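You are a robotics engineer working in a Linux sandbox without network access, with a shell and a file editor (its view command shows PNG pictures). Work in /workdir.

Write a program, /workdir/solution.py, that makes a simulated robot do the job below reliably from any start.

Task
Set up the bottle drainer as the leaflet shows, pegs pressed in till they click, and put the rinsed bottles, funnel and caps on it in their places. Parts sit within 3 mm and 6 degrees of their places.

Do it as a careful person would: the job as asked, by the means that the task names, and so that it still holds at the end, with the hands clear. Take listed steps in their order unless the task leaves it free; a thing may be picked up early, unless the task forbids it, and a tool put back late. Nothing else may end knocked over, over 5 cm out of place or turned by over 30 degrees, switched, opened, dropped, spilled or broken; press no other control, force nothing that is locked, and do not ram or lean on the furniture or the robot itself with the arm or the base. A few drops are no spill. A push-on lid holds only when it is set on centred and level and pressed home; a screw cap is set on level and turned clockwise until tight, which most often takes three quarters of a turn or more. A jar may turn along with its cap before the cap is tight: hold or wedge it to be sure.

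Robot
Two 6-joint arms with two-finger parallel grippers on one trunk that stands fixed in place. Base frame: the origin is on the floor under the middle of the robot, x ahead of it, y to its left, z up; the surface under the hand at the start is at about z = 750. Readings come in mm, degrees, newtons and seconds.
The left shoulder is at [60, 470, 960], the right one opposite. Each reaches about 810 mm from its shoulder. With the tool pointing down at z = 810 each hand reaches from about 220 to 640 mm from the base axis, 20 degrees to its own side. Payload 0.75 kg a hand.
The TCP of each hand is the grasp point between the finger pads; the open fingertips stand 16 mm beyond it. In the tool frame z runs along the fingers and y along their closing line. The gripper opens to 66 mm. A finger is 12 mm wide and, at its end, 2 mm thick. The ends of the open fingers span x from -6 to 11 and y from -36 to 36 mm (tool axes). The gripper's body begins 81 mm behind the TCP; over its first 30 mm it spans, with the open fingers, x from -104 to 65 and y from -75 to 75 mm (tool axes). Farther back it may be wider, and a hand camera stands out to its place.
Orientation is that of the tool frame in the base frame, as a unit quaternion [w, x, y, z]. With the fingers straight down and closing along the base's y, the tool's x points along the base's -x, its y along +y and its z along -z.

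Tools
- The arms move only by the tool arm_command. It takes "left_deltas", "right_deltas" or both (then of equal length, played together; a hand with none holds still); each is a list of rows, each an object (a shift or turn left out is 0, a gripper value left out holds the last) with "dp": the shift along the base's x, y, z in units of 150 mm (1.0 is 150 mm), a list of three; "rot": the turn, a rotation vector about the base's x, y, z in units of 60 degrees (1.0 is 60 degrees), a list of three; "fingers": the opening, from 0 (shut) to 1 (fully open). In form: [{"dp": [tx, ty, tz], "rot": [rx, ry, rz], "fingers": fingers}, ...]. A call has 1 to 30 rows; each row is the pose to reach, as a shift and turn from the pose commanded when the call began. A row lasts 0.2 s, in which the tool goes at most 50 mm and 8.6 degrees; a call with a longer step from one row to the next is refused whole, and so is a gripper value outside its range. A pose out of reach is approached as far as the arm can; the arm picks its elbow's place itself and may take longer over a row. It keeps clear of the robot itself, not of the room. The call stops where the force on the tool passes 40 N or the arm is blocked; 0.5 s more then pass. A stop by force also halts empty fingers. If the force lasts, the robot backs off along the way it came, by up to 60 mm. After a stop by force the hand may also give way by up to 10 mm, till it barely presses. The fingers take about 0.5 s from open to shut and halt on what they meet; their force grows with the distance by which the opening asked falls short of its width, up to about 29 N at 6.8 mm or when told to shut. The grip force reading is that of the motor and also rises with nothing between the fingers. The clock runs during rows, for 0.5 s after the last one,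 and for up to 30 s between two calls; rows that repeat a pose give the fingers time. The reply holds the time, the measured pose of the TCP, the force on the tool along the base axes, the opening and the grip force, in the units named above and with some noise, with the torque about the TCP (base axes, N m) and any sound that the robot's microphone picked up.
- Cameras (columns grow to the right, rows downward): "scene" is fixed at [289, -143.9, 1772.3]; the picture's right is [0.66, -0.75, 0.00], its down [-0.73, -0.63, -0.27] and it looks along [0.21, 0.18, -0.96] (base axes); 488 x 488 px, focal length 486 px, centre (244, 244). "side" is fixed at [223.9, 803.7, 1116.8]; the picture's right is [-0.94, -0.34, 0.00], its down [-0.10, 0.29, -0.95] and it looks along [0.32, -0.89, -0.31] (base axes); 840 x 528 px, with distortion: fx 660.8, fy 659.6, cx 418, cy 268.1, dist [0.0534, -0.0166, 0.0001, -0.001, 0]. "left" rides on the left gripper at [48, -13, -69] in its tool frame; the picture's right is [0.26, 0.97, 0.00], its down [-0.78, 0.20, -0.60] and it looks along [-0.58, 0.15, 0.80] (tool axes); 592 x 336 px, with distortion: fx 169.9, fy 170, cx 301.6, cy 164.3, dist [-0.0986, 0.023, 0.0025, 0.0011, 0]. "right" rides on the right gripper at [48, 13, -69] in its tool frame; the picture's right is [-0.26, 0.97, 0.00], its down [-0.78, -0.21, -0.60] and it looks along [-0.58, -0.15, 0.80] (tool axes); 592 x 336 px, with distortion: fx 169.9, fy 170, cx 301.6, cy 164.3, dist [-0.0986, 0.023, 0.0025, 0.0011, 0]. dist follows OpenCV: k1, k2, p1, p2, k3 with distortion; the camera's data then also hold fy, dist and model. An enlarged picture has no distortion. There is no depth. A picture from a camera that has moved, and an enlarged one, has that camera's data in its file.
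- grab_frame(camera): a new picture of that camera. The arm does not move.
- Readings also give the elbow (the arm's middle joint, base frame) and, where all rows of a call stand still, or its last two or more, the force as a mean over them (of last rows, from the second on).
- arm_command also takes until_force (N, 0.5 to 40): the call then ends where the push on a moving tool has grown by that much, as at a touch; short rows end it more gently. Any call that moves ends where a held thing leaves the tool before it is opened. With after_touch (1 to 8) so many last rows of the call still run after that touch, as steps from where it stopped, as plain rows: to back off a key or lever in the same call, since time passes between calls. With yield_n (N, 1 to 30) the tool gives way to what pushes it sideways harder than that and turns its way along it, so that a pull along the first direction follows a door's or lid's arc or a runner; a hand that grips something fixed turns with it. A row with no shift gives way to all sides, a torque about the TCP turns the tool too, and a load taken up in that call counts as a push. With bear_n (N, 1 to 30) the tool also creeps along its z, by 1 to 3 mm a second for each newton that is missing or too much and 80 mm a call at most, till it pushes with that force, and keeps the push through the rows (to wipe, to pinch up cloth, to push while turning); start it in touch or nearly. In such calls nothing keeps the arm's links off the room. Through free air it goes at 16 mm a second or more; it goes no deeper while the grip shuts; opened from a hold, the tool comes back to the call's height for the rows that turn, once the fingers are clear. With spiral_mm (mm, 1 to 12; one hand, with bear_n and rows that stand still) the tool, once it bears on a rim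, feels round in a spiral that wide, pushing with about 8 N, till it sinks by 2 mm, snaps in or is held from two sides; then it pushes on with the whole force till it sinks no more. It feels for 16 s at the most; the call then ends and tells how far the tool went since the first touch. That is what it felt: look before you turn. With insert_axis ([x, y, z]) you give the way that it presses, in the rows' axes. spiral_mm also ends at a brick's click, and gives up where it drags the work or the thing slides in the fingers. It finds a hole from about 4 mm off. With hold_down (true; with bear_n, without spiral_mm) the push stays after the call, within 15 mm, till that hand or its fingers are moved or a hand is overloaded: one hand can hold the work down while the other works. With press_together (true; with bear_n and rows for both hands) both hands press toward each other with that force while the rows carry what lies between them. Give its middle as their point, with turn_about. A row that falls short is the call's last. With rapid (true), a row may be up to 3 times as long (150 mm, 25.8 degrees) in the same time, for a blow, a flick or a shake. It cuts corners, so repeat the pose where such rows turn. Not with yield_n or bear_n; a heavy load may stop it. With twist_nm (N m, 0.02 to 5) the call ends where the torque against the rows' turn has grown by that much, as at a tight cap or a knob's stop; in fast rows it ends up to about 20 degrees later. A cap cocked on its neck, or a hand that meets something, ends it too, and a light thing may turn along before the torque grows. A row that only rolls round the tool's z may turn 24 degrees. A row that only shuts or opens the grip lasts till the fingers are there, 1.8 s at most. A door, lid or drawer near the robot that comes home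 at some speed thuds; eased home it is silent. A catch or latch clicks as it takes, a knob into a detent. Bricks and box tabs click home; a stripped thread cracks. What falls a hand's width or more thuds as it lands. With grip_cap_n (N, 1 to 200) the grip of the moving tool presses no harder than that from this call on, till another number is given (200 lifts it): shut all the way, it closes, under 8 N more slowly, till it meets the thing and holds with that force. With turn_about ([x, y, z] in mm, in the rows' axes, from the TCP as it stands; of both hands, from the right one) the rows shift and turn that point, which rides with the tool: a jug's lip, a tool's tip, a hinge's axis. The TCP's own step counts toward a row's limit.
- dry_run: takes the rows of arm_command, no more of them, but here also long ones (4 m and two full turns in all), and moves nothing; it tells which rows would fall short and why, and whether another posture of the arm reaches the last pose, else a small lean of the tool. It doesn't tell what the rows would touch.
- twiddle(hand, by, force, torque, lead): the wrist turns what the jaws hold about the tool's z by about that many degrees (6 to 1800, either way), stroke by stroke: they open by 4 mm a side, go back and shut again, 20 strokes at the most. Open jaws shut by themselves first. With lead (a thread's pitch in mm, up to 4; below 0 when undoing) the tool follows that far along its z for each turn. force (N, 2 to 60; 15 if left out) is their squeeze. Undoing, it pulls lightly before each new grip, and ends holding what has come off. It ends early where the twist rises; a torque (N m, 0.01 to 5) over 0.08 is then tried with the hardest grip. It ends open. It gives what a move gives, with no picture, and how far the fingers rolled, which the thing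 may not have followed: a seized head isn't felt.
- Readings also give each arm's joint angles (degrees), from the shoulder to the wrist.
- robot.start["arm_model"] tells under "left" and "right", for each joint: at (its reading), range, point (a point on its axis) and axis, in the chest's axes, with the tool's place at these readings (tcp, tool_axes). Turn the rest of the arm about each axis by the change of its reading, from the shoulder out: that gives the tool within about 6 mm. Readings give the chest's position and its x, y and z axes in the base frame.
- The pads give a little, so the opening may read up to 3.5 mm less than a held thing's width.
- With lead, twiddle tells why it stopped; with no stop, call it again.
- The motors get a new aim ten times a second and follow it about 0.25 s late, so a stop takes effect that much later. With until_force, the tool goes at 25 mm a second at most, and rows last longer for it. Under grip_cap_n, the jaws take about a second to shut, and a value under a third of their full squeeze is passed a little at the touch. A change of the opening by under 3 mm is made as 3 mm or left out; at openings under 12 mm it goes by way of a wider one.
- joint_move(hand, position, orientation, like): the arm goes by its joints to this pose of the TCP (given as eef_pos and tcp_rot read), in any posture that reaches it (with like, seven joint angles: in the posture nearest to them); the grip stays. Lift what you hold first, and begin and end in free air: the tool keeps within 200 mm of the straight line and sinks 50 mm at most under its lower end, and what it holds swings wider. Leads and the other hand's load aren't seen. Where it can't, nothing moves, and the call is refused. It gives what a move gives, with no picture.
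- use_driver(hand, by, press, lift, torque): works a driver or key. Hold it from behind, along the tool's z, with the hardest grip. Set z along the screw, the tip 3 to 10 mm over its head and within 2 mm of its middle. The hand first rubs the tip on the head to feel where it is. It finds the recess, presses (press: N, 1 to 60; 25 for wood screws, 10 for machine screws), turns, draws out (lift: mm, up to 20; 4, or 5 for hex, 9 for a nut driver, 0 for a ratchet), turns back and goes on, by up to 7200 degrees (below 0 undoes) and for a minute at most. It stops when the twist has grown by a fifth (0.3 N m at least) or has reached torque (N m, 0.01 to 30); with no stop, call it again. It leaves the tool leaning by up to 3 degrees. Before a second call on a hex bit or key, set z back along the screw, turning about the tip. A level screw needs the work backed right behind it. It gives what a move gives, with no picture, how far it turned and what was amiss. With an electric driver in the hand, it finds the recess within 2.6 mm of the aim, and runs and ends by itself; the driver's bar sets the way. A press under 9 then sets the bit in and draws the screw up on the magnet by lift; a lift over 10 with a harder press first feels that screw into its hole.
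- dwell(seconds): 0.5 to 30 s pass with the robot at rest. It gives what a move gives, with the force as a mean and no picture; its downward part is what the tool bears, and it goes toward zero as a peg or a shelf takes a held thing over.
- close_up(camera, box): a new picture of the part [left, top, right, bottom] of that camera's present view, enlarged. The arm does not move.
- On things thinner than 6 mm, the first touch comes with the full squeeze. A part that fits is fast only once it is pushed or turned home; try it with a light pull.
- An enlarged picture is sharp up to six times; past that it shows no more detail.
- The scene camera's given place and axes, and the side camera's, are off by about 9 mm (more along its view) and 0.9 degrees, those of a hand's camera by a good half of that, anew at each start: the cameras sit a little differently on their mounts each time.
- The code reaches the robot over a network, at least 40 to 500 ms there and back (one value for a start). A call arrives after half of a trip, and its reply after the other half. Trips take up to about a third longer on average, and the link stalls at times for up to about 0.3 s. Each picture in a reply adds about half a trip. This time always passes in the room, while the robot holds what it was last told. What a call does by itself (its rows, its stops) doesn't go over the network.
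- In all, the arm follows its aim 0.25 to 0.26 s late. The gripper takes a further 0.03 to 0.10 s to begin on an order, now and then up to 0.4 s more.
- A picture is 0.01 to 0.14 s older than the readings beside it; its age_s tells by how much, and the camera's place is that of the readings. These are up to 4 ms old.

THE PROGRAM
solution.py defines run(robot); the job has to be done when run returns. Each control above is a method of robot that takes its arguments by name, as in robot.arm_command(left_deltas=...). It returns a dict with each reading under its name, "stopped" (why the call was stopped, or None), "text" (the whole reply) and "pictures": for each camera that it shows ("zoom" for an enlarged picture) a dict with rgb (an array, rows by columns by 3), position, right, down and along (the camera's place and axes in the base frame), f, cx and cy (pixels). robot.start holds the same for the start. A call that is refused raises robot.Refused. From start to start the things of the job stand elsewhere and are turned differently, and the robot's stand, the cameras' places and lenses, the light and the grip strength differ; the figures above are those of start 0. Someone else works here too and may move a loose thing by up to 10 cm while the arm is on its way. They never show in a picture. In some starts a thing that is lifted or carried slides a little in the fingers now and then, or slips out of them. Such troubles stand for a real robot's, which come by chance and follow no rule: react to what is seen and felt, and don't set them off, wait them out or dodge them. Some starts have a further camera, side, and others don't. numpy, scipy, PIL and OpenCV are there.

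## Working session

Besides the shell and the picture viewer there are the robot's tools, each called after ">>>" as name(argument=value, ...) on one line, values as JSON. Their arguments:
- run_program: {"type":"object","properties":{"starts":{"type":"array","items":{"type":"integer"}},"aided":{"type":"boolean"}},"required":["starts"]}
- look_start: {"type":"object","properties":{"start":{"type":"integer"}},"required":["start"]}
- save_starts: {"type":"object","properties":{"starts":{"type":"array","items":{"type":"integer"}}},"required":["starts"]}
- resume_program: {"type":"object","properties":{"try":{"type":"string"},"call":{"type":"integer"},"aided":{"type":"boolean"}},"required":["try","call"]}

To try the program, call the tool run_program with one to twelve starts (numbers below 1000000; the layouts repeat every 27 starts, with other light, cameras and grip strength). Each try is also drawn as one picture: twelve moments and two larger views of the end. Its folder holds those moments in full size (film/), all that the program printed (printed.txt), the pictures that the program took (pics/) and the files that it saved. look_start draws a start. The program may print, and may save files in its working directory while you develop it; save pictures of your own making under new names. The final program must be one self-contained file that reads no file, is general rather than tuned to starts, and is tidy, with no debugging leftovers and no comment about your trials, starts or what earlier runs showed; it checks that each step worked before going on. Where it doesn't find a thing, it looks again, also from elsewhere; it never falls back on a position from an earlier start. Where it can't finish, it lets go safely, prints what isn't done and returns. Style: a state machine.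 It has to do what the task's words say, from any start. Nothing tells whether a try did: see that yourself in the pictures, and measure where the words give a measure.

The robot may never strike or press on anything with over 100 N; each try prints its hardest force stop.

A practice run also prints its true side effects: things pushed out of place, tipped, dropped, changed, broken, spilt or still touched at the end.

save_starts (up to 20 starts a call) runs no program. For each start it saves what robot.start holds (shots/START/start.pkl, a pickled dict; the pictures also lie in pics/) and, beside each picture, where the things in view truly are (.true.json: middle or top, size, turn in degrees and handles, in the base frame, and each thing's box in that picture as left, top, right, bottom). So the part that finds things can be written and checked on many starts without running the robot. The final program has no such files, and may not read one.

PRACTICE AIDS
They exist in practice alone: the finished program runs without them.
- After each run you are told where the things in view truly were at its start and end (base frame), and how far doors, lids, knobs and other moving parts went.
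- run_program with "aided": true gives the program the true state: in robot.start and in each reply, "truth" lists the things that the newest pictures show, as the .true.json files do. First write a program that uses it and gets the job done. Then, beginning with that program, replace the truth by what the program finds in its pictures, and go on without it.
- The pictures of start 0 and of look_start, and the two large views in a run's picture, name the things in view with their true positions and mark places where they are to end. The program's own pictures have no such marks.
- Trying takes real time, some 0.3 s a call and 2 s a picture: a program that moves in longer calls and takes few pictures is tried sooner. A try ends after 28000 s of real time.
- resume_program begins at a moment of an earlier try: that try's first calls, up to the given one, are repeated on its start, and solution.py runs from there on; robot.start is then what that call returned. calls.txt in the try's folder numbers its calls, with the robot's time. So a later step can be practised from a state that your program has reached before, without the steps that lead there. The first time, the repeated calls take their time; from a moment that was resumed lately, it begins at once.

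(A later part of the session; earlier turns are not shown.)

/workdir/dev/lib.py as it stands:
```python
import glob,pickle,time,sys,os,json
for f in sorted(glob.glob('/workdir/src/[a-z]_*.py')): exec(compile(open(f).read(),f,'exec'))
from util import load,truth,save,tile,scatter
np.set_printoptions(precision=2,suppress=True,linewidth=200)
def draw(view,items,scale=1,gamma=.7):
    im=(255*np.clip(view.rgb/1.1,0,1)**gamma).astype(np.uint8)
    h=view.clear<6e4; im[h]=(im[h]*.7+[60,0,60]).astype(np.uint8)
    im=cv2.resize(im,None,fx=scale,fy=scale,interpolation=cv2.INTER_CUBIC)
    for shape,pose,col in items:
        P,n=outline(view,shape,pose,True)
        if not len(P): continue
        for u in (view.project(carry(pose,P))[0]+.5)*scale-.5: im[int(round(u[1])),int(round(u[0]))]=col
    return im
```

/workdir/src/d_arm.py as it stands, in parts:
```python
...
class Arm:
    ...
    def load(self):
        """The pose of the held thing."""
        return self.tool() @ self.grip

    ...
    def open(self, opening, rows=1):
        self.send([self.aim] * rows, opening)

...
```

```bash
cd /workdir/dev; grep -n "" ../runs/025_start103/trace.txt | sed -n '/399 579/,/418 /p' | cut -c1-190 | head -90; cat logv.py
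```

```text
147:[399 579] == fetch funnel  cpu 20
148:[399 579]     plan cost 2.2 right h60 tilt50 head165 roll0 
149:[401 588]     settle right 2 err [1.25 0.12 0.91 0.12 0.01 0.05] q [ 35.  25.  94. -18.  58.  87.]
150:[402 588]     fit#133 FUNNEL red ['right'] sup 0.13/183 [-1.9  2.6 -0.   0.4 -0.4 -0.4]
151:[402 588]     fit#134 FUNNEL red ['right'] sup 0.12/173 [-3.8  4.2  0.1 -0.4  0.4  0.4]
152:[402 588]     fit#135 FUNNEL red ['right'] sup 0.14/183 [-2.6  3.3 -0.1  0.2 -0.3 -0.2]
153:[402 588]     fit#136 FUNNEL red ['right'] sup 0.08/182 [ 1.4  2.4  0.  -0.5  0.5  0.5]
154:[402 588]     fit#137 FUNNEL red ['right'] sup 0.11/173 [-3.8 -1.8  0.1 -0.4  0.4  0.4]
155:[402 588]     fit#138 FUNNEL red ['right'] sup 0.04/184 [ 3.7 -2.1  0.1 -1.3  1.2  1.2]
156:[402 588]     fit#139 FUNNEL red ['right'] sup 0.06/184 [ 1.9  4.1  0.  -1.   1.   1. ]
157:[402 588]     fit#140 FUNNEL red ['right'] sup 0.12/173 [ 2.1 -1.8  0.1 -0.4  0.4  0.4]
158:[402 588]     fit#141 FUNNEL red ['right'] sup 0.10/184 [-0.4  1.5 -0.1  1.  -1.  -1. ]
159:[402 588]     fit#142 FUNNEL red ['right'] sup 0.08/181 [-4.4  2.3  0.  -0.6  0.6  0.6]
160:[402 588]     fit#143 FUNNEL red ['right'] sup 0.10/184 [ 1.1 -0.2 -0.   0.1 -0.1 -0.1]
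161:[402 588]     fit#144 FUNNEL red ['right'] sup 0.26/176 [-4.4  5.5 -6.2 -5.8 -6.1 -0.2]
162:[402 588] TROUBLE fetch funnel the funnel is not where it was
163:[402 588] == recover funnel  cpu 21
164:[405 590]     fit#145 DRAINER white ['scene'] sup 1.00/242 [-0.1  0.1  0.   0.  -0.  -0. ]
165:[406 590]     fit#146 DRAINER white ['scene'] sup 1.00/267 [ 0.1 -0.1 -0.1 -0.   0.   0. ]
166:[406 590] == survey funnel  cpu 21
167:[409 598]     fit#147 DRAINER white ['scene'] sup 1.00/267 [-0.1  0.1  0.   0.  -0.  -0. ]
168:[410 598]     fit#148 DRAINER white ['scene'] sup 1.00/291 [ 0.1 -0.1 -0.1 -0.   0.   0. ]
169:[413 598]     fit#149 BOTTLE_TRAY black ['scene'] sup 0.95/160 [-1.1  1.4 -1.  -0.3 -0.1  1.3]
170:[413 598]     fit#150 BOTTLE_TRAY black ['scene'] sup 0.95/160 [-1.1  1.4 -1.  -0.3 -0.1 -1.7]
171:[413 598]     fit#151 BOTTLE_TRAY black ['scene'] sup 0.95/160 [-1.1  1.4 -1.  -0.3 -0.1  4.3]
172:[413 598]     fit#152 PARTS_TRAY blue ['scene'] sup 0.97/160 [ 1.2 -0.8 -6.4 -0.1  0.7  1.1]
173:[413 598]     fit#153 PARTS_TRAY blue ['scene'] sup 0.97/160 [ 1.2 -0.8 -6.4 -0.1  0.7 -1.9]
174:[413 598]     fit#154 PARTS_TRAY blue ['scene'] sup 0.97/160 [ 1.2 -0.8 -6.4 -0.1  0.7  4.1]
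175:[413 598]     fit#155 HOLDER black ['scene'] sup 0.62/160 [-1.8  0.8  0.2 -0.  -0.2  0.1]
176:[413 598]     fit#156 FUNNEL red ['scene'] sup 0.00/132 [-0.   0.   0.1 -0.1  0.9  0. ]
177:[413 598]     fit#157 FUNNEL red ['scene'] sup 0.00/132 [-0.2 -0.   0.1 -0.1  1.   0. ]
178:[413 598]     fit#158 FUNNEL red ['scene'] sup 0.00/131 [-0.2 -0.1  0.1 -0.1  1.   0. ]
179:[413 598]     fit#159 FUNNEL red ['scene'] sup 0.00/134 [ 0.3  2.1  0.2  1.   0.  -0. ]
180:[413 598]     fit#160 FUNNEL red ['scene'] sup 0.00/133 [-0.   0.6  0.1 -1.4  1.   0. ]
181:[413 598]     fit#161 FUNNEL red ['scene'] sup 0.00/134 [-0.2 -0.3  0.   0.5  0.5 -0. ]
182:[413 598]     fit#162 FUNNEL red ['scene'] sup 0.00/137 [-0.5  1.5  0.   1.9 -0.4  0. ]
183:[413 598]     fit#163 FUNNEL red ['scene'] sup 0.00/128 [-0.5  0.6 -0.  -1.2 -0.2 -0. ]
184:[413 598]     fit#164 FUNNEL red ['scene'] sup 0.00/134 [ 0.  -0.4  0.1  0.7  0.4 -0. ]
185:[413 598]     fit#165 FUNNEL red ['scene'] sup 0.00/134 [ 0.3  2.2  0.2  1.   0.5 -0. ]
186:[413 598]     fit#166 FUNNEL red ['scene'] sup 0.00/133 [ 0.   0.4  0.1 -0.9  0.7  0. ]
187:[413 598]     fit#167 FUNNEL red ['scene'] sup 0.00/133 [-0.7 -0.5  0.6  0.4  1.8 -0. ]
188:[413 598]     fit#168 FUNNEL red ['scene'] sup 0.20/188 [-4.2 -4.7 -0.   0.   0.  -0. ]
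189:[413 598]     fit#169 FUNNEL red ['scene'] sup 0.03/190 [ 5.9 -1.1  0.  -0.   0.   0. ]
190:[413 598]     fit#170 FUNNEL red ['scene'] sup 0.25/185 [ 0.3  8.1  0.1 -0.  -0.2 -0. ]
191:[413 598]     fit#171 BIG_BOTTLE green ['scene'] sup 0.99/189 [ 0.5 -1.3  0.   0.   0.1 -1.6]
192:[413 598]     fit#172 BIG_BOTTLE green ['scene'] sup 0.51/188 [-3.3 -0.7  0.   0.   0.  -1.7]
193:[413 598]     fit#173 BIG_BOTTLE green ['scene'] sup 0.99/188 [ -1.5   6.7   0.    0.    0.1 -13.6]
194:[413 598]     fit#174 BIG_BOTTLE green ['scene'] sup 0.37/188 [-2.1  4.1  0.  -0.   0.  -2. ]
195:[413 598]     fit#175 BIG_BOTTLE green ['scene'] sup 0.36/187 [-7.7 -1.8 -0.   0.   0.  -1.7]
196:[413 598]     fit#176 BIG_BOTTLE green ['scene'] sup 0.20/186 [-1.1  1.7 -0.   0.  -0.   4.1]
197:[413 598]     fit#177 BIG_BOTTLE pink ['scene'] sup 0.99/189 [-1.3 -0.7 -0.   0.   0.1 -1.6]
198:[413 598]     fit#178 BIG_BOTTLE pink ['scene'] sup 0.55/188 [-2.3 -0.2  0.   0.   0.  -1.6]
199:[413 598]     fit#179 BIG_BOTTLE pink ['scene'] sup 0.48/188 [-1.7  4.4  0.  -0.   0.  -3.3]
200:[413 598]     fit#180 BIG_BOTTLE pink ['scene'] sup 0.99/189 [ -3.3   7.3   0.    0.    0.1 -13.6]
201:[413 598]     fit#181 BIG_BOTTLE pink ['scene'] sup 0.43/158 [-0.8  2.4  0.   0.  -0.   3.9]
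202:[413 598]     fit#182 BIG_BOTTLE pink ['scene'] sup 0.31/172 [ 0.7  2.9  0.   0.  -0.   0.7]
203:[413 598]     fit#183 SMALL_BOTTLE purple ['scene'] sup 0.90/182 [-0.1 -0.3  0.  -0.   0.  -1.6]
204:[413 598]     fit#184 SMALL_BOTTLE purple ['scene'] sup 0.90/183 [-0.1 -0.3  0.  -0.  -0.  10.3]
205:[413 598]     fit#185 SMALL_BOTTLE purple ['scene'] sup 0.48/185 [-1.   1.2 -0.  -0.   0.   0.5]
206:[413 598]     fit#186 SMALL_BOTTLE purple ['scene'] sup 0.51/183 [ 0.5 -0.3  0.  -0.  -0.  -1.4]
207:[413 598]     fit#187 SMALL_BOTTLE purple ['scene'] sup 0.43/181 [ 1.  -1.3 -0.  -0.   0.   2.3]
208:[413 598]     fit#188 SMALL_BOTTLE purple ['scene'] sup 0.90/182 [ -1.5   2.5   0.   -0.    0.  -13.5]
209:[413 598]     fit#189 SMALL_BOTTLE orange ['scene'] sup 0.91/183 [-0.5 -0.3 -0.   0.   0.  -1.8]
210:[413 598]     fit#190 SMALL_BOTTLE orange ['scene'] sup 0.49/184 [-0.3  2.3 -0.  -0.   0.   0.4]
211:[413 598]     fit#191 SMALL_BOTTLE orange ['scene'] sup 0.91/183 [-0.5 -0.3 -0.   0.  -0.  10.1]
212:[413 598]     fit#192 SMALL_BOTTLE orange ['scene'] sup 0.92/183 [ -1.9   5.4   0.    0.    0.1 -13.7]
213:[413 598]     fit#193 SMALL_BOTTLE orange ['scene'] sup 0.42/181 [ 0.3 -1.4 -0.   0.  -0.  -1.7]
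214:[413 598]     fit#194 SMALL_BOTTLE orange ['scene'] sup 0.39/185 [-1.8  1.5 -0.  -0.   0.  -1.6]
215:[413 598]     fit#195 SMALL_BOTTLE yellow ['scene'] sup 0.92/182 [-1.1 -0.3 -0.   0.   0.  -1.7]
216:[413 598]     fit#196 SMALL_BOTTLE yellow ['scene'] sup 0.48/185 [-1.2  3.6 -0.  -0.   0.   0.8]
217:[413 598]     fit#197 SMALL_BOTTLE yellow ['scene'] sup 0.91/181 [ -1.1   5.3   0.    0.    0.1 -13.6]
218:[413 598]     fit#198 SMALL_BOTTLE yellow ['scene'] sup 0.42/185 [-2.5  1.2 -0.  -0.   0.  -1.6]
219:[413 598]     fit#199 SMALL_BOTTLE yellow ['scene'] sup 0.47/183 [-0.1 -1.6 -0.   0.  -0.  -1.5]
220:[413 598]     fit#200 SMALL_BOTTLE yellow ['scene'] sup 0.17/185 [-1.5 -0.3 -0.  -0.   0.   1. ]
221:[413 598]     fit#201 CAP pale ['scene'] sup 0.74/99 [-1.   0.1 -0.  -0.  -0.1 -0. ]
222:[413 598]     fit#202 CAP pale ['scene'] sup 0.75/100 [-0.8  0.2 -0.  -0.1  0.   0. ]
223:[413 598]     fit#203 CAP pale ['scene'] sup 0.74/95 [-0.6 -0.  -0.  -0.  -0.1 -0. ]
224:[413 598]     fit#204 CAP pale ['scene'] sup 0.74/99 [-1.   0.1 -0.  -0.  -0.1 -0. ]
225:[413 598]     fit#205 CAP pale ['scene'] sup 0.74/95 [-0.6 -0.  -0.  -0.  -0.1 -0. ]
226:[413 598]     fit#206 CAP pale ['scene'] sup 0.87/102 [-1.   1.3 -0.  -0.1 -0.1 -0. ]
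227:[413 598]     fit#207 CAP pale ['scene'] sup 0.74/99 [-1.   0.1 -0.  -0.  -0.1 -0. ]
228:[413 598]     fit#208 CAP pale ['scene'] sup 0.74/95 [-0.6 -0.  -0.  -0.  -0.1 -0. ]
229:[413 598]     fit#209 CAP pale ['scene'] sup 0.74/92 [-0.7 -0.2 -0.  -0.  -0.1 -0. ]
230:[413 598]     fit#210 CAP pale ['scene'] sup 0.74/99 [-1.   0.1 -0.  -0.  -0.1 -0. ]
231:[413 598]     fit#211 CAP pale ['scene'] sup 0.74/95 [-0.6 -0.  -0.  -0.  -0.1 -0. ]
232:[413 598]     fit#212 CAP pale ['scene'] sup 0.74/92 [-0.7 -0.2 -0.  -0.  -0.1 -0. ]
233:[413 598]     fit#213 CAP pale ['scene'] sup 0.74/99 [-1.   0.1 -0.  -0.  -0.1 -0. ]
234:[413 598]     fit#214 CAP pale ['scene'] sup 0.74/95 [-0.6 -0.  -0.  -0.  -0.1 -0. ]
235:[413 598]     fit#215 CAP pale ['scene'] sup 0.74/92 [-0.7 -0.2 -0.  -0.  -0.1 -0. ]
236:[413 598]     fit#216 FUNNEL red ['scene'] sup 0.30/180 [-6.6  0.4 -0.  -0.6 -0.2  2. ]
"""python logv.py RUN f82 f85 v30 ... : draws fits (f) or plain views (v) of a run's log into v/log.png"""
from lib import *
def getlog(run):
    d=glob.glob(f'/workdir/runs/{run}*')[0] if not os.path.isdir(run) else run
    return pickle.load(open(d+'/log.pkl','rb'))
def mkview(L,i,pose=None,hidden=None,white=(212,212,192)):
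    d=L['views'][i]; v=View.__new__(View); v.raw=cv2.imdecode(d['jpg'],1); v.lens=d['lens']; v.pose=d['pose'] if pose is None else pose
    v.rgb=(v.raw/np.asarray(white)).astype(np.float32); v.size=np.array(v.raw.shape[1::-1]); v.camera=d['camera']
    v.clear=np.full(v.raw.shape[:2],np.inf,np.float32)
    if hidden is not None:
        h=cv2.imdecode(hidden,-1); v.clear=np.where(h>0,0,v.clear) if h.dtype==np.uint8 else np.where(h<6e4,h,v.clear).astype(np.float32)
    return v
def fitviews(L,k): return [mkview(L,*x) for x in L['fits'][k]['views']]
def crop(im,v,shape,pose,scale,m=25):
    u,d=v.project(carry(pose,shape.corners)); u=u[d>12]*scale
    if not len(u): return im
    lo=np.clip(u.min(0)-m*scale,0,np.array(im.shape[1::-1])-20).astype(int); hi=np.maximum(np.clip(u.max(0)+m*scale,0,im.shape[1::-1]).astype(int),lo+20); return im[lo[1]:hi[1],lo[0]:hi[0]]
def fitsize(im,W=640,H=480):
    s=min(W/im.shape[1],H/im.shape[0]); return cv2.resize(im,None,fx=s,fy=s,interpolation=cv2.INTER_AREA if s<1 else cv2.INTER_CUBIC)
def dots(im,v,shape,pose,scale,col):
    P,n=outline(v,shape,pose,True)
    if len(P):
        for u in (v.project(carry(pose,P))[0]+.5)*scale-.5: cv2.circle(im,(int(round(u[0])),int(round(u[1]))),0 if scale<2 else 1,col,-1)
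def show(v,shape,poses,label='',whole=False,W=640,H=480):
    u,d=v.project(carry(poses[0][0],shape.corners)); u=np.clip(u[d>12],0,v.size)
    ext=v.size if whole or not len(u) else np.minimum(np.ptp(u,axis=0)+50,v.size); s=min(W/ext[0],H/ext[1],4)
    im=draw(v,[],s)
    for p,c in poses: dots(im,v,shape,p,s,c)
    if not whole: im=crop(im,v,shape,poses[0][0],s)
    im=np.ascontiguousarray(im[:H,:W]); cv2.putText(im,label,(3,14),0,.5,(255,255,0),1); return im
if __name__=='__main__':
    L=getlog(sys.argv[1]); ims=[]; args=[a for a in sys.argv[2:] if a[0]!='-']; n=2 if len(args)<=3 else 3; W,H=(640,440) if n==2 else (500,380)
    for a in args:
        k=int(a[1:])
        if a[0] in 'fF':
            f=L['fits'][k]; sh=globals()[f['shape']]
            for v in fitviews(L,k): ims.append(show(v,sh,[(f['pose'],(255,0,0))]+([(f['guess'],(0,0,255))] if '-g' in sys.argv else []),f'{a} {v.camera} {f["support"]:.2f}',a[0]=='F',W,H))
        else:
            v=mkview(L,k); im=fitsize(draw(v,[]),W,H); cv2.putText(im,f'{a} n{L["views"][k]["n"]} {v.camera}',(3,14),0,.5,(255,255,0),1); ims.append(im)
    save('/workdir/v/log.png',tile(ims,min(n,len(ims)))); print(len(L['views']),'views',len(L['fits']),'fits')
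```

```bash
cd /workdir/dev; python logv.py 025 f133 F144 f170 f216 -g; python - <<'E'
import pickle
L=pickle.load(open('/workdir/runs/025_start103/log.pkl','rb'))
for v in L['views']:
    if 395<v['n']<600:
        t=[x for x in v['truth'] if 'funnel' in x['name']] if isinstance(v['truth'],list) else None
        if t: print(v['n'],v['camera'],{k:t[0][k] for k in t[0] if k in('centre','middle','yaw','tilt','turn')} or t[0])
E
```

```text
298 views 2783 fits
402 right {'centre': [449.0, -247.0, 793.0], 'yaw': 113.0, 'tilt': 16}
405 scene {'centre': [449.0, -247.0, 793.0], 'yaw': 113.0, 'tilt': 16}
406 scene {'centre': [449.0, -247.0, 793.0], 'yaw': 113.0, 'tilt': 16}
409 scene {'centre': [449.0, -247.0, 793.0], 'yaw': 113.0, 'tilt': 16}
410 scene {'centre': [449.0, -247.0, 793.0], 'yaw': 113.0, 'tilt': 16}
411 scene {'centre': [449.0, -247.0, 793.0], 'yaw': 113.0, 'tilt': 16}
412 scene {'centre': [449.0, -247.0, 793.0], 'yaw': 113.0, 'tilt': 16}
413 scene {'centre': [449.0, -247.0, 793.0], 'yaw': 113.0, 'tilt': 16}
416 scene {'centre': [449.0, -247.0, 793.0], 'yaw': 113.0, 'tilt': 16}
417 left {'centre': [449.0, -247.0, 793.0], 'yaw': 113.0, 'tilt': 16}
418 right {'centre': [449.0, -247.0, 793.0], 'yaw': 113.0, 'tilt': 16}
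421 scene {'centre': [449.0, -247.0, 793.0], 'yaw': 113.0, 'tilt': 16}
422 left {'centre': [449.0, -247.0, 793.0], 'yaw': 113.0, 'tilt': 16}
423 right {'centre': [449.0, -247.0, 793.0], 'yaw': 113.0, 'tilt': 16}
426 scene {'centre': [449.0, -247.0, 793.0], 'yaw': 113.0, 'tilt': 16}
427 left {'centre': [449.0, -247.0, 793.0], 'yaw': 113.0, 'tilt': 16}
428 right {'centre': [449.0, -247.0, 793.0], 'yaw': 113.0, 'tilt': 16}
431 scene {'centre': [449.0, -247.0, 793.0], 'yaw': 113.0, 'tilt': 16}
432 left {'centre': [449.0, -247.0, 793.0], 'yaw': 113.0, 'tilt': 16}
433 right {'centre': [449.0, -247.0, 793.0], 'yaw': 113.0, 'tilt': 16}
436 scene {'centre': [449.0, -247.0, 793.0], 'yaw': 113.0, 'tilt': 16}
437 left {'centre': [449.0, -247.0, 793.0], 'yaw': 113.0, 'tilt': 16}
438 right {'centre': [449.0, -247.0, 793.0], 'yaw': 113.0, 'tilt': 16}
441 scene {'centre': [449.0, -247.0, 793.0], 'yaw': 113.0, 'tilt': 16}
442 left {'centre': [449.0, -247.0, 793.0], 'yaw': 113.0, 'tilt': 16}
443 right {'centre': [449.0, -247.0, 793.0], 'yaw': 113.0, 'tilt': 16}
446 scene {'centre': [449.0, -247.0, 793.0], 'yaw': 113.0, 'tilt': 16}
447 left {'centre': [449.0, -247.0, 793.0], 'yaw': 113.0, 'tilt': 16}
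448 right {'centre': [449.0, -247.0, 793.0], 'yaw': 113.0, 'tilt': 16}
451 scene {'centre': [449.0, -247.0, 793.0], 'yaw': 113.0, 'tilt': 16}
452 scene {'centre': [449.0, -247.0, 793.0], 'yaw': 113.0, 'tilt': 16}
455 scene {'centre': [449.0, -247.0, 793.0], 'yaw': 113.0, 'tilt': 16}
456 scene {'centre': [449.0, -247.0, 793.0], 'yaw': 113.0, 'tilt': 16}
457 scene {'centre': [449.0, -247.0, 793.0], 'yaw': 113.0, 'tilt': 16}
458 scene {'centre': [449.0, -247.0, 793.0], 'yaw': 113.0, 'tilt': 16}
459 scene {'centre': [449.0, -247.0, 793.0], 'yaw': 113.0, 'tilt': 16}
462 scene {'centre': [449.0, -247.0, 793.0], 'yaw': 113.0, 'tilt': 16}
463 left {'centre': [449.0, -247.0, 793.0], 'yaw': 113.0, 'tilt': 16}
464 right {'centre': [449.0, -247.0, 793.0], 'yaw': 113.0, 'tilt': 16}
467 scene {'centre': [449.0, -247.0, 793.0], 'yaw': 113.0, 'tilt': 16}
468 left {'centre': [449.0, -247.0, 793.0], 'yaw': 113.0, 'tilt': 16}
469 right {'centre': [449.0, -247.0, 793.0], 'yaw': 113.0, 'tilt': 16}
472 scene {'centre': [449.0, -247.0, 793.0], 'yaw': 113.0, 'tilt': 16}
473 left {'centre': [449.0, -247.0, 793.0], 'yaw': 113.0, 'tilt': 16}
474 right {'centre': [449.0, -247.0, 793.0], 'yaw': 113.0, 'tilt': 16}
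477 scene {'centre': [449.0, -247.0, 793.0], 'yaw': 113.0, 'tilt': 16}
478 left {'centre': [449.0, -247.0, 793.0], 'yaw': 113.0, 'tilt': 16}
479 right {'centre': [449.0, -247.0, 793.0], 'yaw': 113.0, 'tilt': 16}
482 scene {'centre': [449.0, -247.0, 793.0], 'yaw': 113.0, 'tilt': 16}
483 left {'centre': [449.0, -247.0, 793.0], 'yaw': 113.0, 'tilt': 16}
484 right {'centre': [449.0, -247.0, 793.0], 'yaw': 113.0, 'tilt': 16}
487 scene {'centre': [449.0, -247.0, 793.0], 'yaw': 113.0, 'tilt': 16}
488 left {'centre': [449.0, -247.0, 793.0], 'yaw': 113.0, 'tilt': 16}
489 right {'centre': [449.0, -247.0, 793.0], 'yaw': 113.0, 'tilt': 16}
492 scene {'centre': [449.0, -247.0, 793.0], 'yaw': 113.0, 'tilt': 16}
493 left {'centre': [449.0, -247.0, 793.0], 'yaw': 113.0, 'tilt': 16}
494 right {'centre': [449.0, -247.0, 793.0], 'yaw': 113.0, 'tilt': 16}
497 scene {'centre': [449.0, -247.0, 793.0], 'yaw': 113.0, 'tilt': 16}
498 scene {'centre': [449.0, -247.0, 793.0], 'yaw': 113.0, 'tilt': 16}
501 scene {'centre': [449.0, -247.0, 793.0], 'yaw': 113.0, 'tilt': 16}
502 scene {'centre': [449.0, -247.0, 793.0], 'yaw': 113.0, 'tilt': 16}
503 scene {'centre': [449.0, -247.0, 793.0], 'yaw': 113.0, 'tilt': 16}
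504 scene {'centre': [449.0, -247.0, 793.0], 'yaw': 113.0, 'tilt': 16}
505 scene {'centre': [449.0, -247.0, 793.0], 'yaw': 113.0, 'tilt': 16}
508 scene {'centre': [449.0, -247.0, 793.0], 'yaw': 113.0, 'tilt': 16}
509 left {'centre': [449.0, -247.0, 793.0], 'yaw': 113.0, 'tilt': 16}
510 right {'centre': [449.0, -247.0, 793.0], 'yaw': 113.0, 'tilt': 16}
513 scene {'centre': [449.0, -247.0, 793.0], 'yaw': 113.0, 'tilt': 16}
514 left {'centre': [449.0, -247.0, 793.0], 'yaw': 113.0, 'tilt': 16}
515 right {'centre': [449.0, -247.0, 793.0], 'yaw': 113.0, 'tilt': 16}
518 scene {'centre': [449.0, -247.0, 793.0], 'yaw': 113.0, 'tilt': 16}
519 left {'centre': [449.0, -247.0, 793.0], 'yaw': 113.0, 'tilt': 16}
520 right {'centre': [449.0, -247.0, 793.0], 'yaw': 113.0, 'tilt': 16}
523 scene {'centre': [449.0, -247.0, 793.0], 'yaw': 113.0, 'tilt': 16}
524 left {'centre': [449.0, -247.0, 793.0], 'yaw': 113.0, 'tilt': 16}
525 right {'centre': [449.0, -247.0, 793.0], 'yaw': 113.0, 'tilt': 16}
528 scene {'centre': [449.0, -247.0, 793.0], 'yaw': 113.0, 'tilt': 16}
529 left {'centre': [449.0, -247.0, 793.0], 'yaw': 113.0, 'tilt': 16}
530 right {'centre': [449.0, -247.0, 793.0], 'yaw': 113.0, 'tilt': 16}
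533 scene {'centre': [449.0, -247.0, 793.0], 'yaw': 113.0, 'tilt': 16}
534 left {'centre': [449.0, -247.0, 793.0], 'yaw': 113.0, 'tilt': 16}
535 right {'centre': [449.0, -247.0, 793.0], 'yaw': 113.0, 'tilt': 16}
538 scene {'centre': [449.0, -247.0, 793.0], 'yaw': 113.0, 'tilt': 16}
539 left {'centre': [449.0, -247.0, 793.0], 'yaw': 113.0, 'tilt': 16}
540 right {'centre': [449.0, -247.0, 793.0], 'yaw': 113.0, 'tilt': 16}
543 scene {'centre': [449.0, -247.0, 793.0], 'yaw': 113.0, 'tilt': 16}
544 scene {'centre': [449.0, -247.0, 793.0], 'yaw': 113.0, 'tilt': 16}
547 scene {'centre': [449.0, -247.0, 793.0], 'yaw': 113.0, 'tilt': 16}
548 scene {'centre': [449.0, -247.0, 793.0], 'yaw': 113.0, 'tilt': 16}
549 scene {'centre': [449.0, -247.0, 793.0], 'yaw': 113.0, 'tilt': 16}
550 scene {'centre': [449.0, -247.0, 793.0], 'yaw': 113.0, 'tilt': 16}
551 scene {'centre': [449.0, -247.0, 793.0], 'yaw': 113.0, 'tilt': 16}
554 scene {'centre': [449.0, -247.0, 793.0], 'yaw': 113.0, 'tilt': 16}
555 left {'centre': [449.0, -247.0, 793.0], 'yaw': 113.0, 'tilt': 16}
556 right {'centre': [449.0, -247.0, 793.0], 'yaw': 113.0, 'tilt': 16}
559 scene {'centre': [449.0, -247.0, 793.0], 'yaw': 113.0, 'tilt': 16}
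560 left {'centre': [449.0, -247.0, 793.0], 'yaw': 113.0, 'tilt': 16}
561 right {'centre': [449.0, -247.0, 793.0], 'yaw': 113.0, 'tilt': 16}
564 scene {'centre': [449.0, -247.0, 793.0], 'yaw': 113.0, 'tilt': 16}
565 left {'centre': [449.0, -247.0, 793.0], 'yaw': 113.0, 'tilt': 16}
566 right {'centre': [449.0, -247.0, 793.0], 'yaw': 113.0, 'tilt': 16}
569 scene {'centre': [449.0, -247.0, 793.0], 'yaw': 113.0, 'tilt': 16}
570 left {'centre': [449.0, -247.0, 793.0], 'yaw': 113.0, 'tilt': 16}
571 right {'centre': [449.0, -247.0, 793.0], 'yaw': 113.0, 'tilt': 16}
574 scene {'centre': [449.0, -247.0, 793.0], 'yaw': 113.0, 'tilt': 16}
575 left {'centre': [449.0, -247.0, 793.0], 'yaw': 113.0, 'tilt': 16}
576 right {'centre': [449.0, -247.0, 793.0], 'yaw': 113.0, 'tilt': 16}
579 scene {'centre': [449.0, -247.0, 793.0], 'yaw': 113.0, 'tilt': 16}
580 left {'centre': [449.0, -247.0, 793.0], 'yaw': 113.0, 'tilt': 16}
581 right {'centre': [449.0, -247.0, 793.0], 'yaw': 113.0, 'tilt': 16}
583 right {'centre': [449.0, -247.0, 793.0], 'yaw': 113.0, 'tilt': 16}
593 scene {'centre': [578.0, -51.0, 956.0], 'yaw': -16.0, 'tilt': 1}
594 left {'centre': [578.0, -51.0, 956.0], 'yaw': -16.0, 'tilt': 1}
595 right {'centre': [578.0, -51.0, 956.0], 'yaw': -16.0, 'tilt': 1}
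597 scene {'centre': [578.0, -52.0, 941.0], 'yaw': -16.0, 'tilt': 0}
598 left {'centre': [578.0, -52.0, 941.0], 'yaw': -16.0, 'tilt': 0}
599 right {'centre': [578.0, -52.0, 941.0], 'yaw': -16.0, 'tilt': 0}
```

View /workdir/v/log.png

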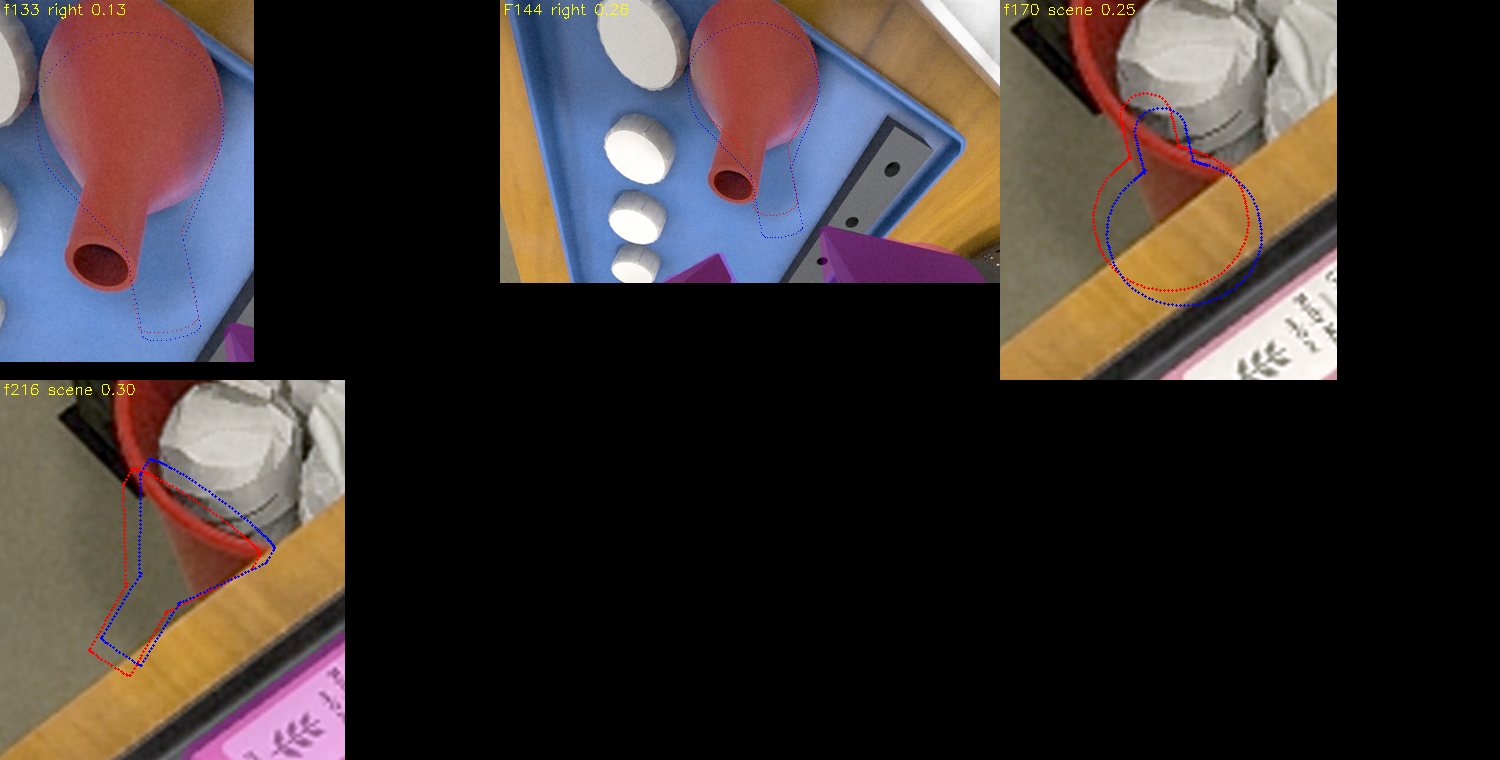

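```bash
cd /workdir/dev; grep -n "FUNNEL" ../runs/025_start103/trace.txt | grep "\[418 \|\[581 \|\[583 \|\[387 \|\[390 " | cut -c1-150 | head -70; sed -n 125,146p ../runs/025_start103/trace.txt | cut -c1-170
```

```text
121:[387 537]     fit#117 FUNNEL red ['scene'] sup 0.50/161 [ 1.7 -0.8  0.   0.2  0.5 -1.7]
122:[387 537]     fit#118 FUNNEL red ['scene'] sup 0.38/168 [ 1.4 -0.  -0.   1.3 -2.2 -7.9]
123:[387 537]     fit#119 FUNNEL red ['scene'] sup 0.38/169 [ 0.6 -1.1 -0.  -0.1  0.5  1.7]
124:[387 537]     fit#120 FUNNEL red ['scene'] sup 0.48/153 [ 0.9 -0.8  0.1 -1.8 -2.1  8.5]
125:[387 537]     fit#121 FUNNEL red ['scene'] sup 0.40/171 [ -0.7   1.1  -0.    2.5  -3.3 -13.1]
126:[387 537]     fit#122 FUNNEL red ['scene'] sup 0.36/124 [-2.6  0.7 -0.   0.1  0.  -0. ]
127:[387 537]     fit#123 FUNNEL red ['scene'] sup 0.50/153 [ 0.9  0.1  0.  -4.  -3.8 17.3]
128:[387 537]     fit#124 FUNNEL red ['scene'] sup 0.42/165 [ 2.4  0.8  0.1  1.2  2.7 -9.1]
129:[387 537]     fit#125 FUNNEL red ['scene'] sup 0.33/171 [ 1.  -3.5 -0.  -0.4  2.6  8. ]
130:[387 537]     fit#126 FUNNEL red ['scene'] sup 0.33/174 [-2.   3.8 -0.   2.1 -1.9 -8.8]
131:[387 537]     fit#127 FUNNEL red ['scene'] sup 0.27/143 [ 0.5 -0.1 -0.  -2.4 -1.3  8.5]
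132:[387 537]     fit#128 FUNNEL red ['scene'] sup 0.28/173 [-1.7  5.6 -0.   0.6 -0.3 -2. ]
133:[387 537]     fit#129 FUNNEL red ['scene', 'left', 'right'] sup 0.49/526 [ 0.1  0.2 -0.9  3.2  1.6 -2.4]
134:[387 537]     fit#130 FUNNEL red ['scene', 'left', 'right'] sup 0.49/544 [-4.6  0.6 -2.7  1.4 -0.  -3.8]
135:[387 537]     fit#131 FUNNEL red ['scene', 'left', 'right'] sup 0.91/530 [-3.   2.1  1.6 -0.6 -6.   0. ]
454:[418 620]     fit#432 FUNNEL red ['scene', 'left', 'right'] sup 0.49/466 [-1.7  0.2  0.7  0.  -0.2  0. ]
455:[418 620]     fit#433 FUNNEL red ['scene'] sup 0.89/127 [-2.1 -1.1 -0.  -0.  -0.  -0. ]
456:[418 620]     fit#434 FUNNEL red ['scene'] sup 0.27/187 [-4.  -1.9 -0.  -0.3  0.7 -2.4]
457:[418 620]     fit#435 FUNNEL red ['scene'] sup 0.26/188 [-3.  -1.7 -0.  -0.4  0.5 -2. ]
458:[418 620]     fit#436 FUNNEL red ['scene'] sup 0.36/188 [-5.1 -0.9 -0.  -0.2  0.8 -2.5]
459:[418 620]     fit#437 FUNNEL red ['scene'] sup 0.30/190 [ 0.6  3.6 -0.   1.4 -0.9  5.1]
460:[418 620]     fit#438 FUNNEL red ['scene'] sup 0.20/187 [-0.6  3.6  0.   0.4  1.6  5.1]
461:[418 620]     fit#439 FUNNEL red ['scene'] sup 0.18/183 [-4.7 -1.1  0.  -0.3 -0.1  0.9]
462:[418 620]     fit#440 FUNNEL red ['scene'] sup 0.20/187 [-0.6 -2.1  0.  -0.8 -1.2 -4.5]
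463:[418 620]     fit#441 FUNNEL red ['scene'] sup 0.18/182 [-2.3  2.  -0.  -0.7 -0.3  2.4]
464:[418 620]     fit#442 FUNNEL red ['scene'] sup 0.22/186 [0.  1.2 0.  0.  0.8 2.3]
465:[418 620]     fit#443 FUNNEL red ['scene'] sup 0.23/187 [-3.3 -2.2  0.  -0.5 -0.4 -2. ]
466:[418 620]     fit#444 FUNNEL red ['scene'] sup 0.27/184 [-5.8 -0.7 -0.   0.5 -0.1 -1.5]
467:[418 620]     fit#445 FUNNEL red ['scene', 'left', 'right'] sup 0.49/467 [-1.7  0.1  0.7  0.  -0.2  0. ]
468:[418 620]     fit#446 FUNNEL red ['left'] sup 0.41/164 [-0.9  1.8  0.1 -0.4 -0.4 -1.8]
469:[418 620]     fit#447 FUNNEL red ['left'] sup 0.37/161 [ 1.   3.  -0.  -1.  -1.7 -6.1]
470:[418 620]     fit#448 FUNNEL red ['left'] sup 0.31/184 [ 1.4 -0.3 -0.   1.7  0.3 -5.2]
471:[418 620]     fit#449 FUNNEL red ['left'] sup 0.39/171 [-3.1  2.   0.   0.6  0.5  2.5]
472:[418 620]     fit#450 FUNNEL red ['left'] sup 0.39/184 [-2.4  1.8 -0.   1.9 -0.  -5.9]
473:[418 620]     fit#451 FUNNEL red ['left'] sup 0.27/124 [ 1.5  0.2  0.1  0.1 -0.   0.2]
474:[418 620]     fit#452 FUNNEL red ['left'] sup 0.30/183 [-0.1  4.4 -0.1  1.6  0.5 -5.1]
475:[418 620]     fit#453 FUNNEL red ['left'] sup 0.26/126 [ 1.7  0.4  0.  -0.3  0.2 -1.2]
476:[418 620]     fit#454 FUNNEL red ['left'] sup 0.43/175 [ 1.2  0.6 -0.1  0.1 -0.2  0. ]
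477:[418 620]     fit#455 FUNNEL red ['left'] sup 0.46/174 [-4.7  3.1 -0.1  2.5  1.5  9. ]
478:[418 620]     fit#456 FUNNEL red ['left'] sup 0.34/125 [ 2.2 -0.3  0.  -0.2  0.1 -0.7]
479:[418 620]     fit#457 FUNNEL red ['left'] sup 0.35/187 [-3.8 -0.4 -0.1 -0.3  0.1  0.9]
480:[418 620]     fit#458 FUNNEL red ['right'] sup 0.33/162 [-1.8 -3.6 -0.1  0.8 -0.1 -2.5]
481:[418 620]     fit#459 FUNNEL red ['right'] sup 0.31/155 [ 0.5 -1.9 -0.   0.  -0.  -0.2]
482:[418 620]     fit#460 FUNNEL red ['right'] sup 0.25/161 [-1.1 -3.1 -0.1  2.9 -0.2 -8.9]
483:[418 620]     fit#461 FUNNEL red ['right'] sup 0.26/158 [ 0.6 -2.1  0.1  1.3 -1.1 -5.3]
484:[418 620]     fit#462 FUNNEL red ['right'] sup 0.24/165 [-1.2  6.3  0.1 -0.8 -0.6  2.9]
485:[418 620]     fit#463 FUNNEL red ['right'] sup 0.27/161 [-2.2 -0.4 -0.  -0.1  0.1 -0.4]
486:[418 620]     fit#464 FUNNEL red ['right'] sup 0.15/169 [ 1.8 -6.  -0.   0.3 -0.3 -1.4]
487:[418 620]     fit#465 FUNNEL red ['right'] sup 0.20/161 [-2.1 -4.4 -0.1 -0.3  0.9 -2.9]
488:[418 620]     fit#466 FUNNEL red ['right'] sup 0.25/175 [-0.7 -1.8 -0.  -0.1  0.   0.3]
489:[418 620]     fit#467 FUNNEL red ['right'] sup 0.34/149 [ 2.7  2.7 -0.   1.1 -0.2 -3.6]
490:[418 620]     fit#468 FUNNEL red ['right'] sup 0.14/164 [-1.6  2.2  0.  -0.4 -0.1  1.1]
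491:[418 620]     fit#469 FUNNEL red ['right'] sup 0.01/179 [ 0.   0.2 -0.  -0.1  0.1  0.4]
492:[418 620]     fit#470 FUNNEL red ['scene', 'left', 'right'] sup 0.26/498 [-4.5 -0.8  1.9  3.9  2.1  0.8]
493:[418 620]     fit#471 FUNNEL red ['scene', 'left', 'right'] sup 0.28/505 [ 0.8 -3.4  3.3  3.9  4.2 -4.5]
494:[418 620]     fit#472 FUNNEL red ['scene', 'left', 'right'] sup 0.34/508 [ 1.  -6.1  2.2  1.4  2.8  2.5]
495:[418 620]     fit#473 FUNNEL red ['scene', 'left', 'right'] sup 0.17/450 [-0.1  0.1  3.6 -1.9 -2.1  0.5]
496:[418 620]     fit#474 FUNNEL red ['scene', 'left', 'right'] sup 0.27/473 [ 1.7 -3.2  1.4  4.4 -1.5  7.2]
497:[418 620]     fit#475 FUNNEL red ['scene', 'left', 'right'] sup 0.22/515 [-0.3  5.5 -0.8  5.  -1.8 10.9]
498:[418 620]     fit#476 FUNNEL red ['scene', 'left', 'right'] sup 0.22/451 [-0.9  0.8 -3.6  1.1  8.8 -3.2]
499:[418 620]     fit#477 FUNNEL red ['scene', 'left', 'right'] sup 0.21/548 [ 3.3 -4.5  0.4  2.7  5.7  7.7]
500:[418 620]     fit#478 FUNNEL red ['scene', 'left', 'right'] sup 0.36/505 [ 3.6 -0.9 -6.7 -1.6  2.1  5.6]
501:[418 620]     fit#479 FUNNEL red ['scene', 'left', 'right'] sup 0.38/489 [ 4.9  1.9 -0.5  1.5 -1.2 -1.1]
2539:[581 966]     fit#2502 FUNNEL red ['scene'] sup 0.95/127 [ 0.1  2.1 -0.  -0.  -0.  -0. ]
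2540:[581 966]     fit#2503 FUNNEL red ['scene'] sup 0.24/187 [ 1.1  1.   0.   0.  -0.   0.2]
2541:[581 966]     fit#2504 FUNNEL red ['scene'] sup 0.29/187 [-3.5 -1.4 -0.  -1.   1.2 -4.9]
2542:[581 966]     fit#2505 FUNNEL red ['scene'] sup 0.26/184 [-1.  -0.   0.  -1.1 -0.6  3.9]
2543:[581 966]     fit#2506 FUNNEL red ['scene'] sup 0.24/188 [-0.   1.7 -0.  -0.1 -0.2 -0.7]
2544:[581 966]     fit#2507 FUNNEL red ['scene'] sup 0.37/188 [-5.9 -0.7 -0.  -0.2  0.7 -2.3]
2545:[581 966]     fit#2508 FUNNEL red ['scene'] sup 0.28/186 [ 0.3  2.7  0.  -0.   0.5  1.4]
[387 537]     fit#121 FUNNEL red ['scene'] sup 0.40/171 [ -0.7   1.1  -0.    2.5  -3.3 -13.1]
[387 537]     fit#122 FUNNEL red ['scene'] sup 0.36/124 [-2.6  0.7 -0.   0.1  0.  -0. ]
[387 537]     fit#123 FUNNEL red ['scene'] sup 0.50/153 [ 0.9  0.1  0.  -4.  -3.8 17.3]
[387 537]     fit#124 FUNNEL red ['scene'] sup 0.42/165 [ 2.4  0.8  0.1  1.2  2.7 -9.1]
[387 537]     fit#125 FUNNEL red ['scene'] sup 0.33/171 [ 1.  -3.5 -0.  -0.4  2.6  8. ]
[387 537]     fit#126 FUNNEL red ['scene'] sup 0.33/174 [-2.   3.8 -0.   2.1 -1.9 -8.8]
[387 537]     fit#127 FUNNEL red ['scene'] sup 0.27/143 [ 0.5 -0.1 -0.  -2.4 -1.3  8.5]
[387 537]     fit#128 FUNNEL red ['scene'] sup 0.28/173 [-1.7  5.6 -0.   0.6 -0.3 -2. ]
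[387 537]     fit#129 FUNNEL red ['scene', 'left', 'right'] sup 0.49/526 [ 0.1  0.2 -0.9  3.2  1.6 -2.4]
[387 537]     fit#130 FUNNEL red ['scene', 'left', 'right'] sup 0.49/544 [-4.6  0.6 -2.7  1.4 -0.  -3.8]
[387 537]     fit#131 FUNNEL red ['scene', 'left', 'right'] sup 0.91/530 [-3.   2.1  1.6 -0.6 -6.   0. ]
[387 537] == fetch funnel  cpu 9
[387 537]     plan cost 6.5 right h56 tilt90 head165 roll180 passing
[388 547]     settle right 1 err [ 0.22 -0.5  -1.17 -0.36 -0.    0.26] q [  35.   39.   69.   19.   42. -158.]
[389 547]     fit#132 FUNNEL red ['right'] sup 1.00/128 [-0.7  0.1 -0.1 -0.1  0.1  0.3]
[390 548]     steer right err [-0.4   1.12  1.02 -0.1   0.01 -0.07]
[391 550]     steer right err [-0.86 -0.76 -0.68  0.04  0.12 -0.05]
[392 551]     gripped right 16.3 N 33.4
[393 553] == relay funnel right h55 tilt90 head165 roll180 cpu 10
[394 569]     settle right 1 err [ 1.63  0.92  0.84 -0.03 -0.17 -0.04] q [ 49.  35.  99. -62.  67. -51.]
[396 574]     settle right 2 err [-0.01  0.19  1.43  0.12 -0.19  0.08] q [ 49.  35. 100. -62.  67. -51.]
[397 576]     steer right err [-1.36 -1.16  0.8  -0.47  0.15  0.2 ]
```

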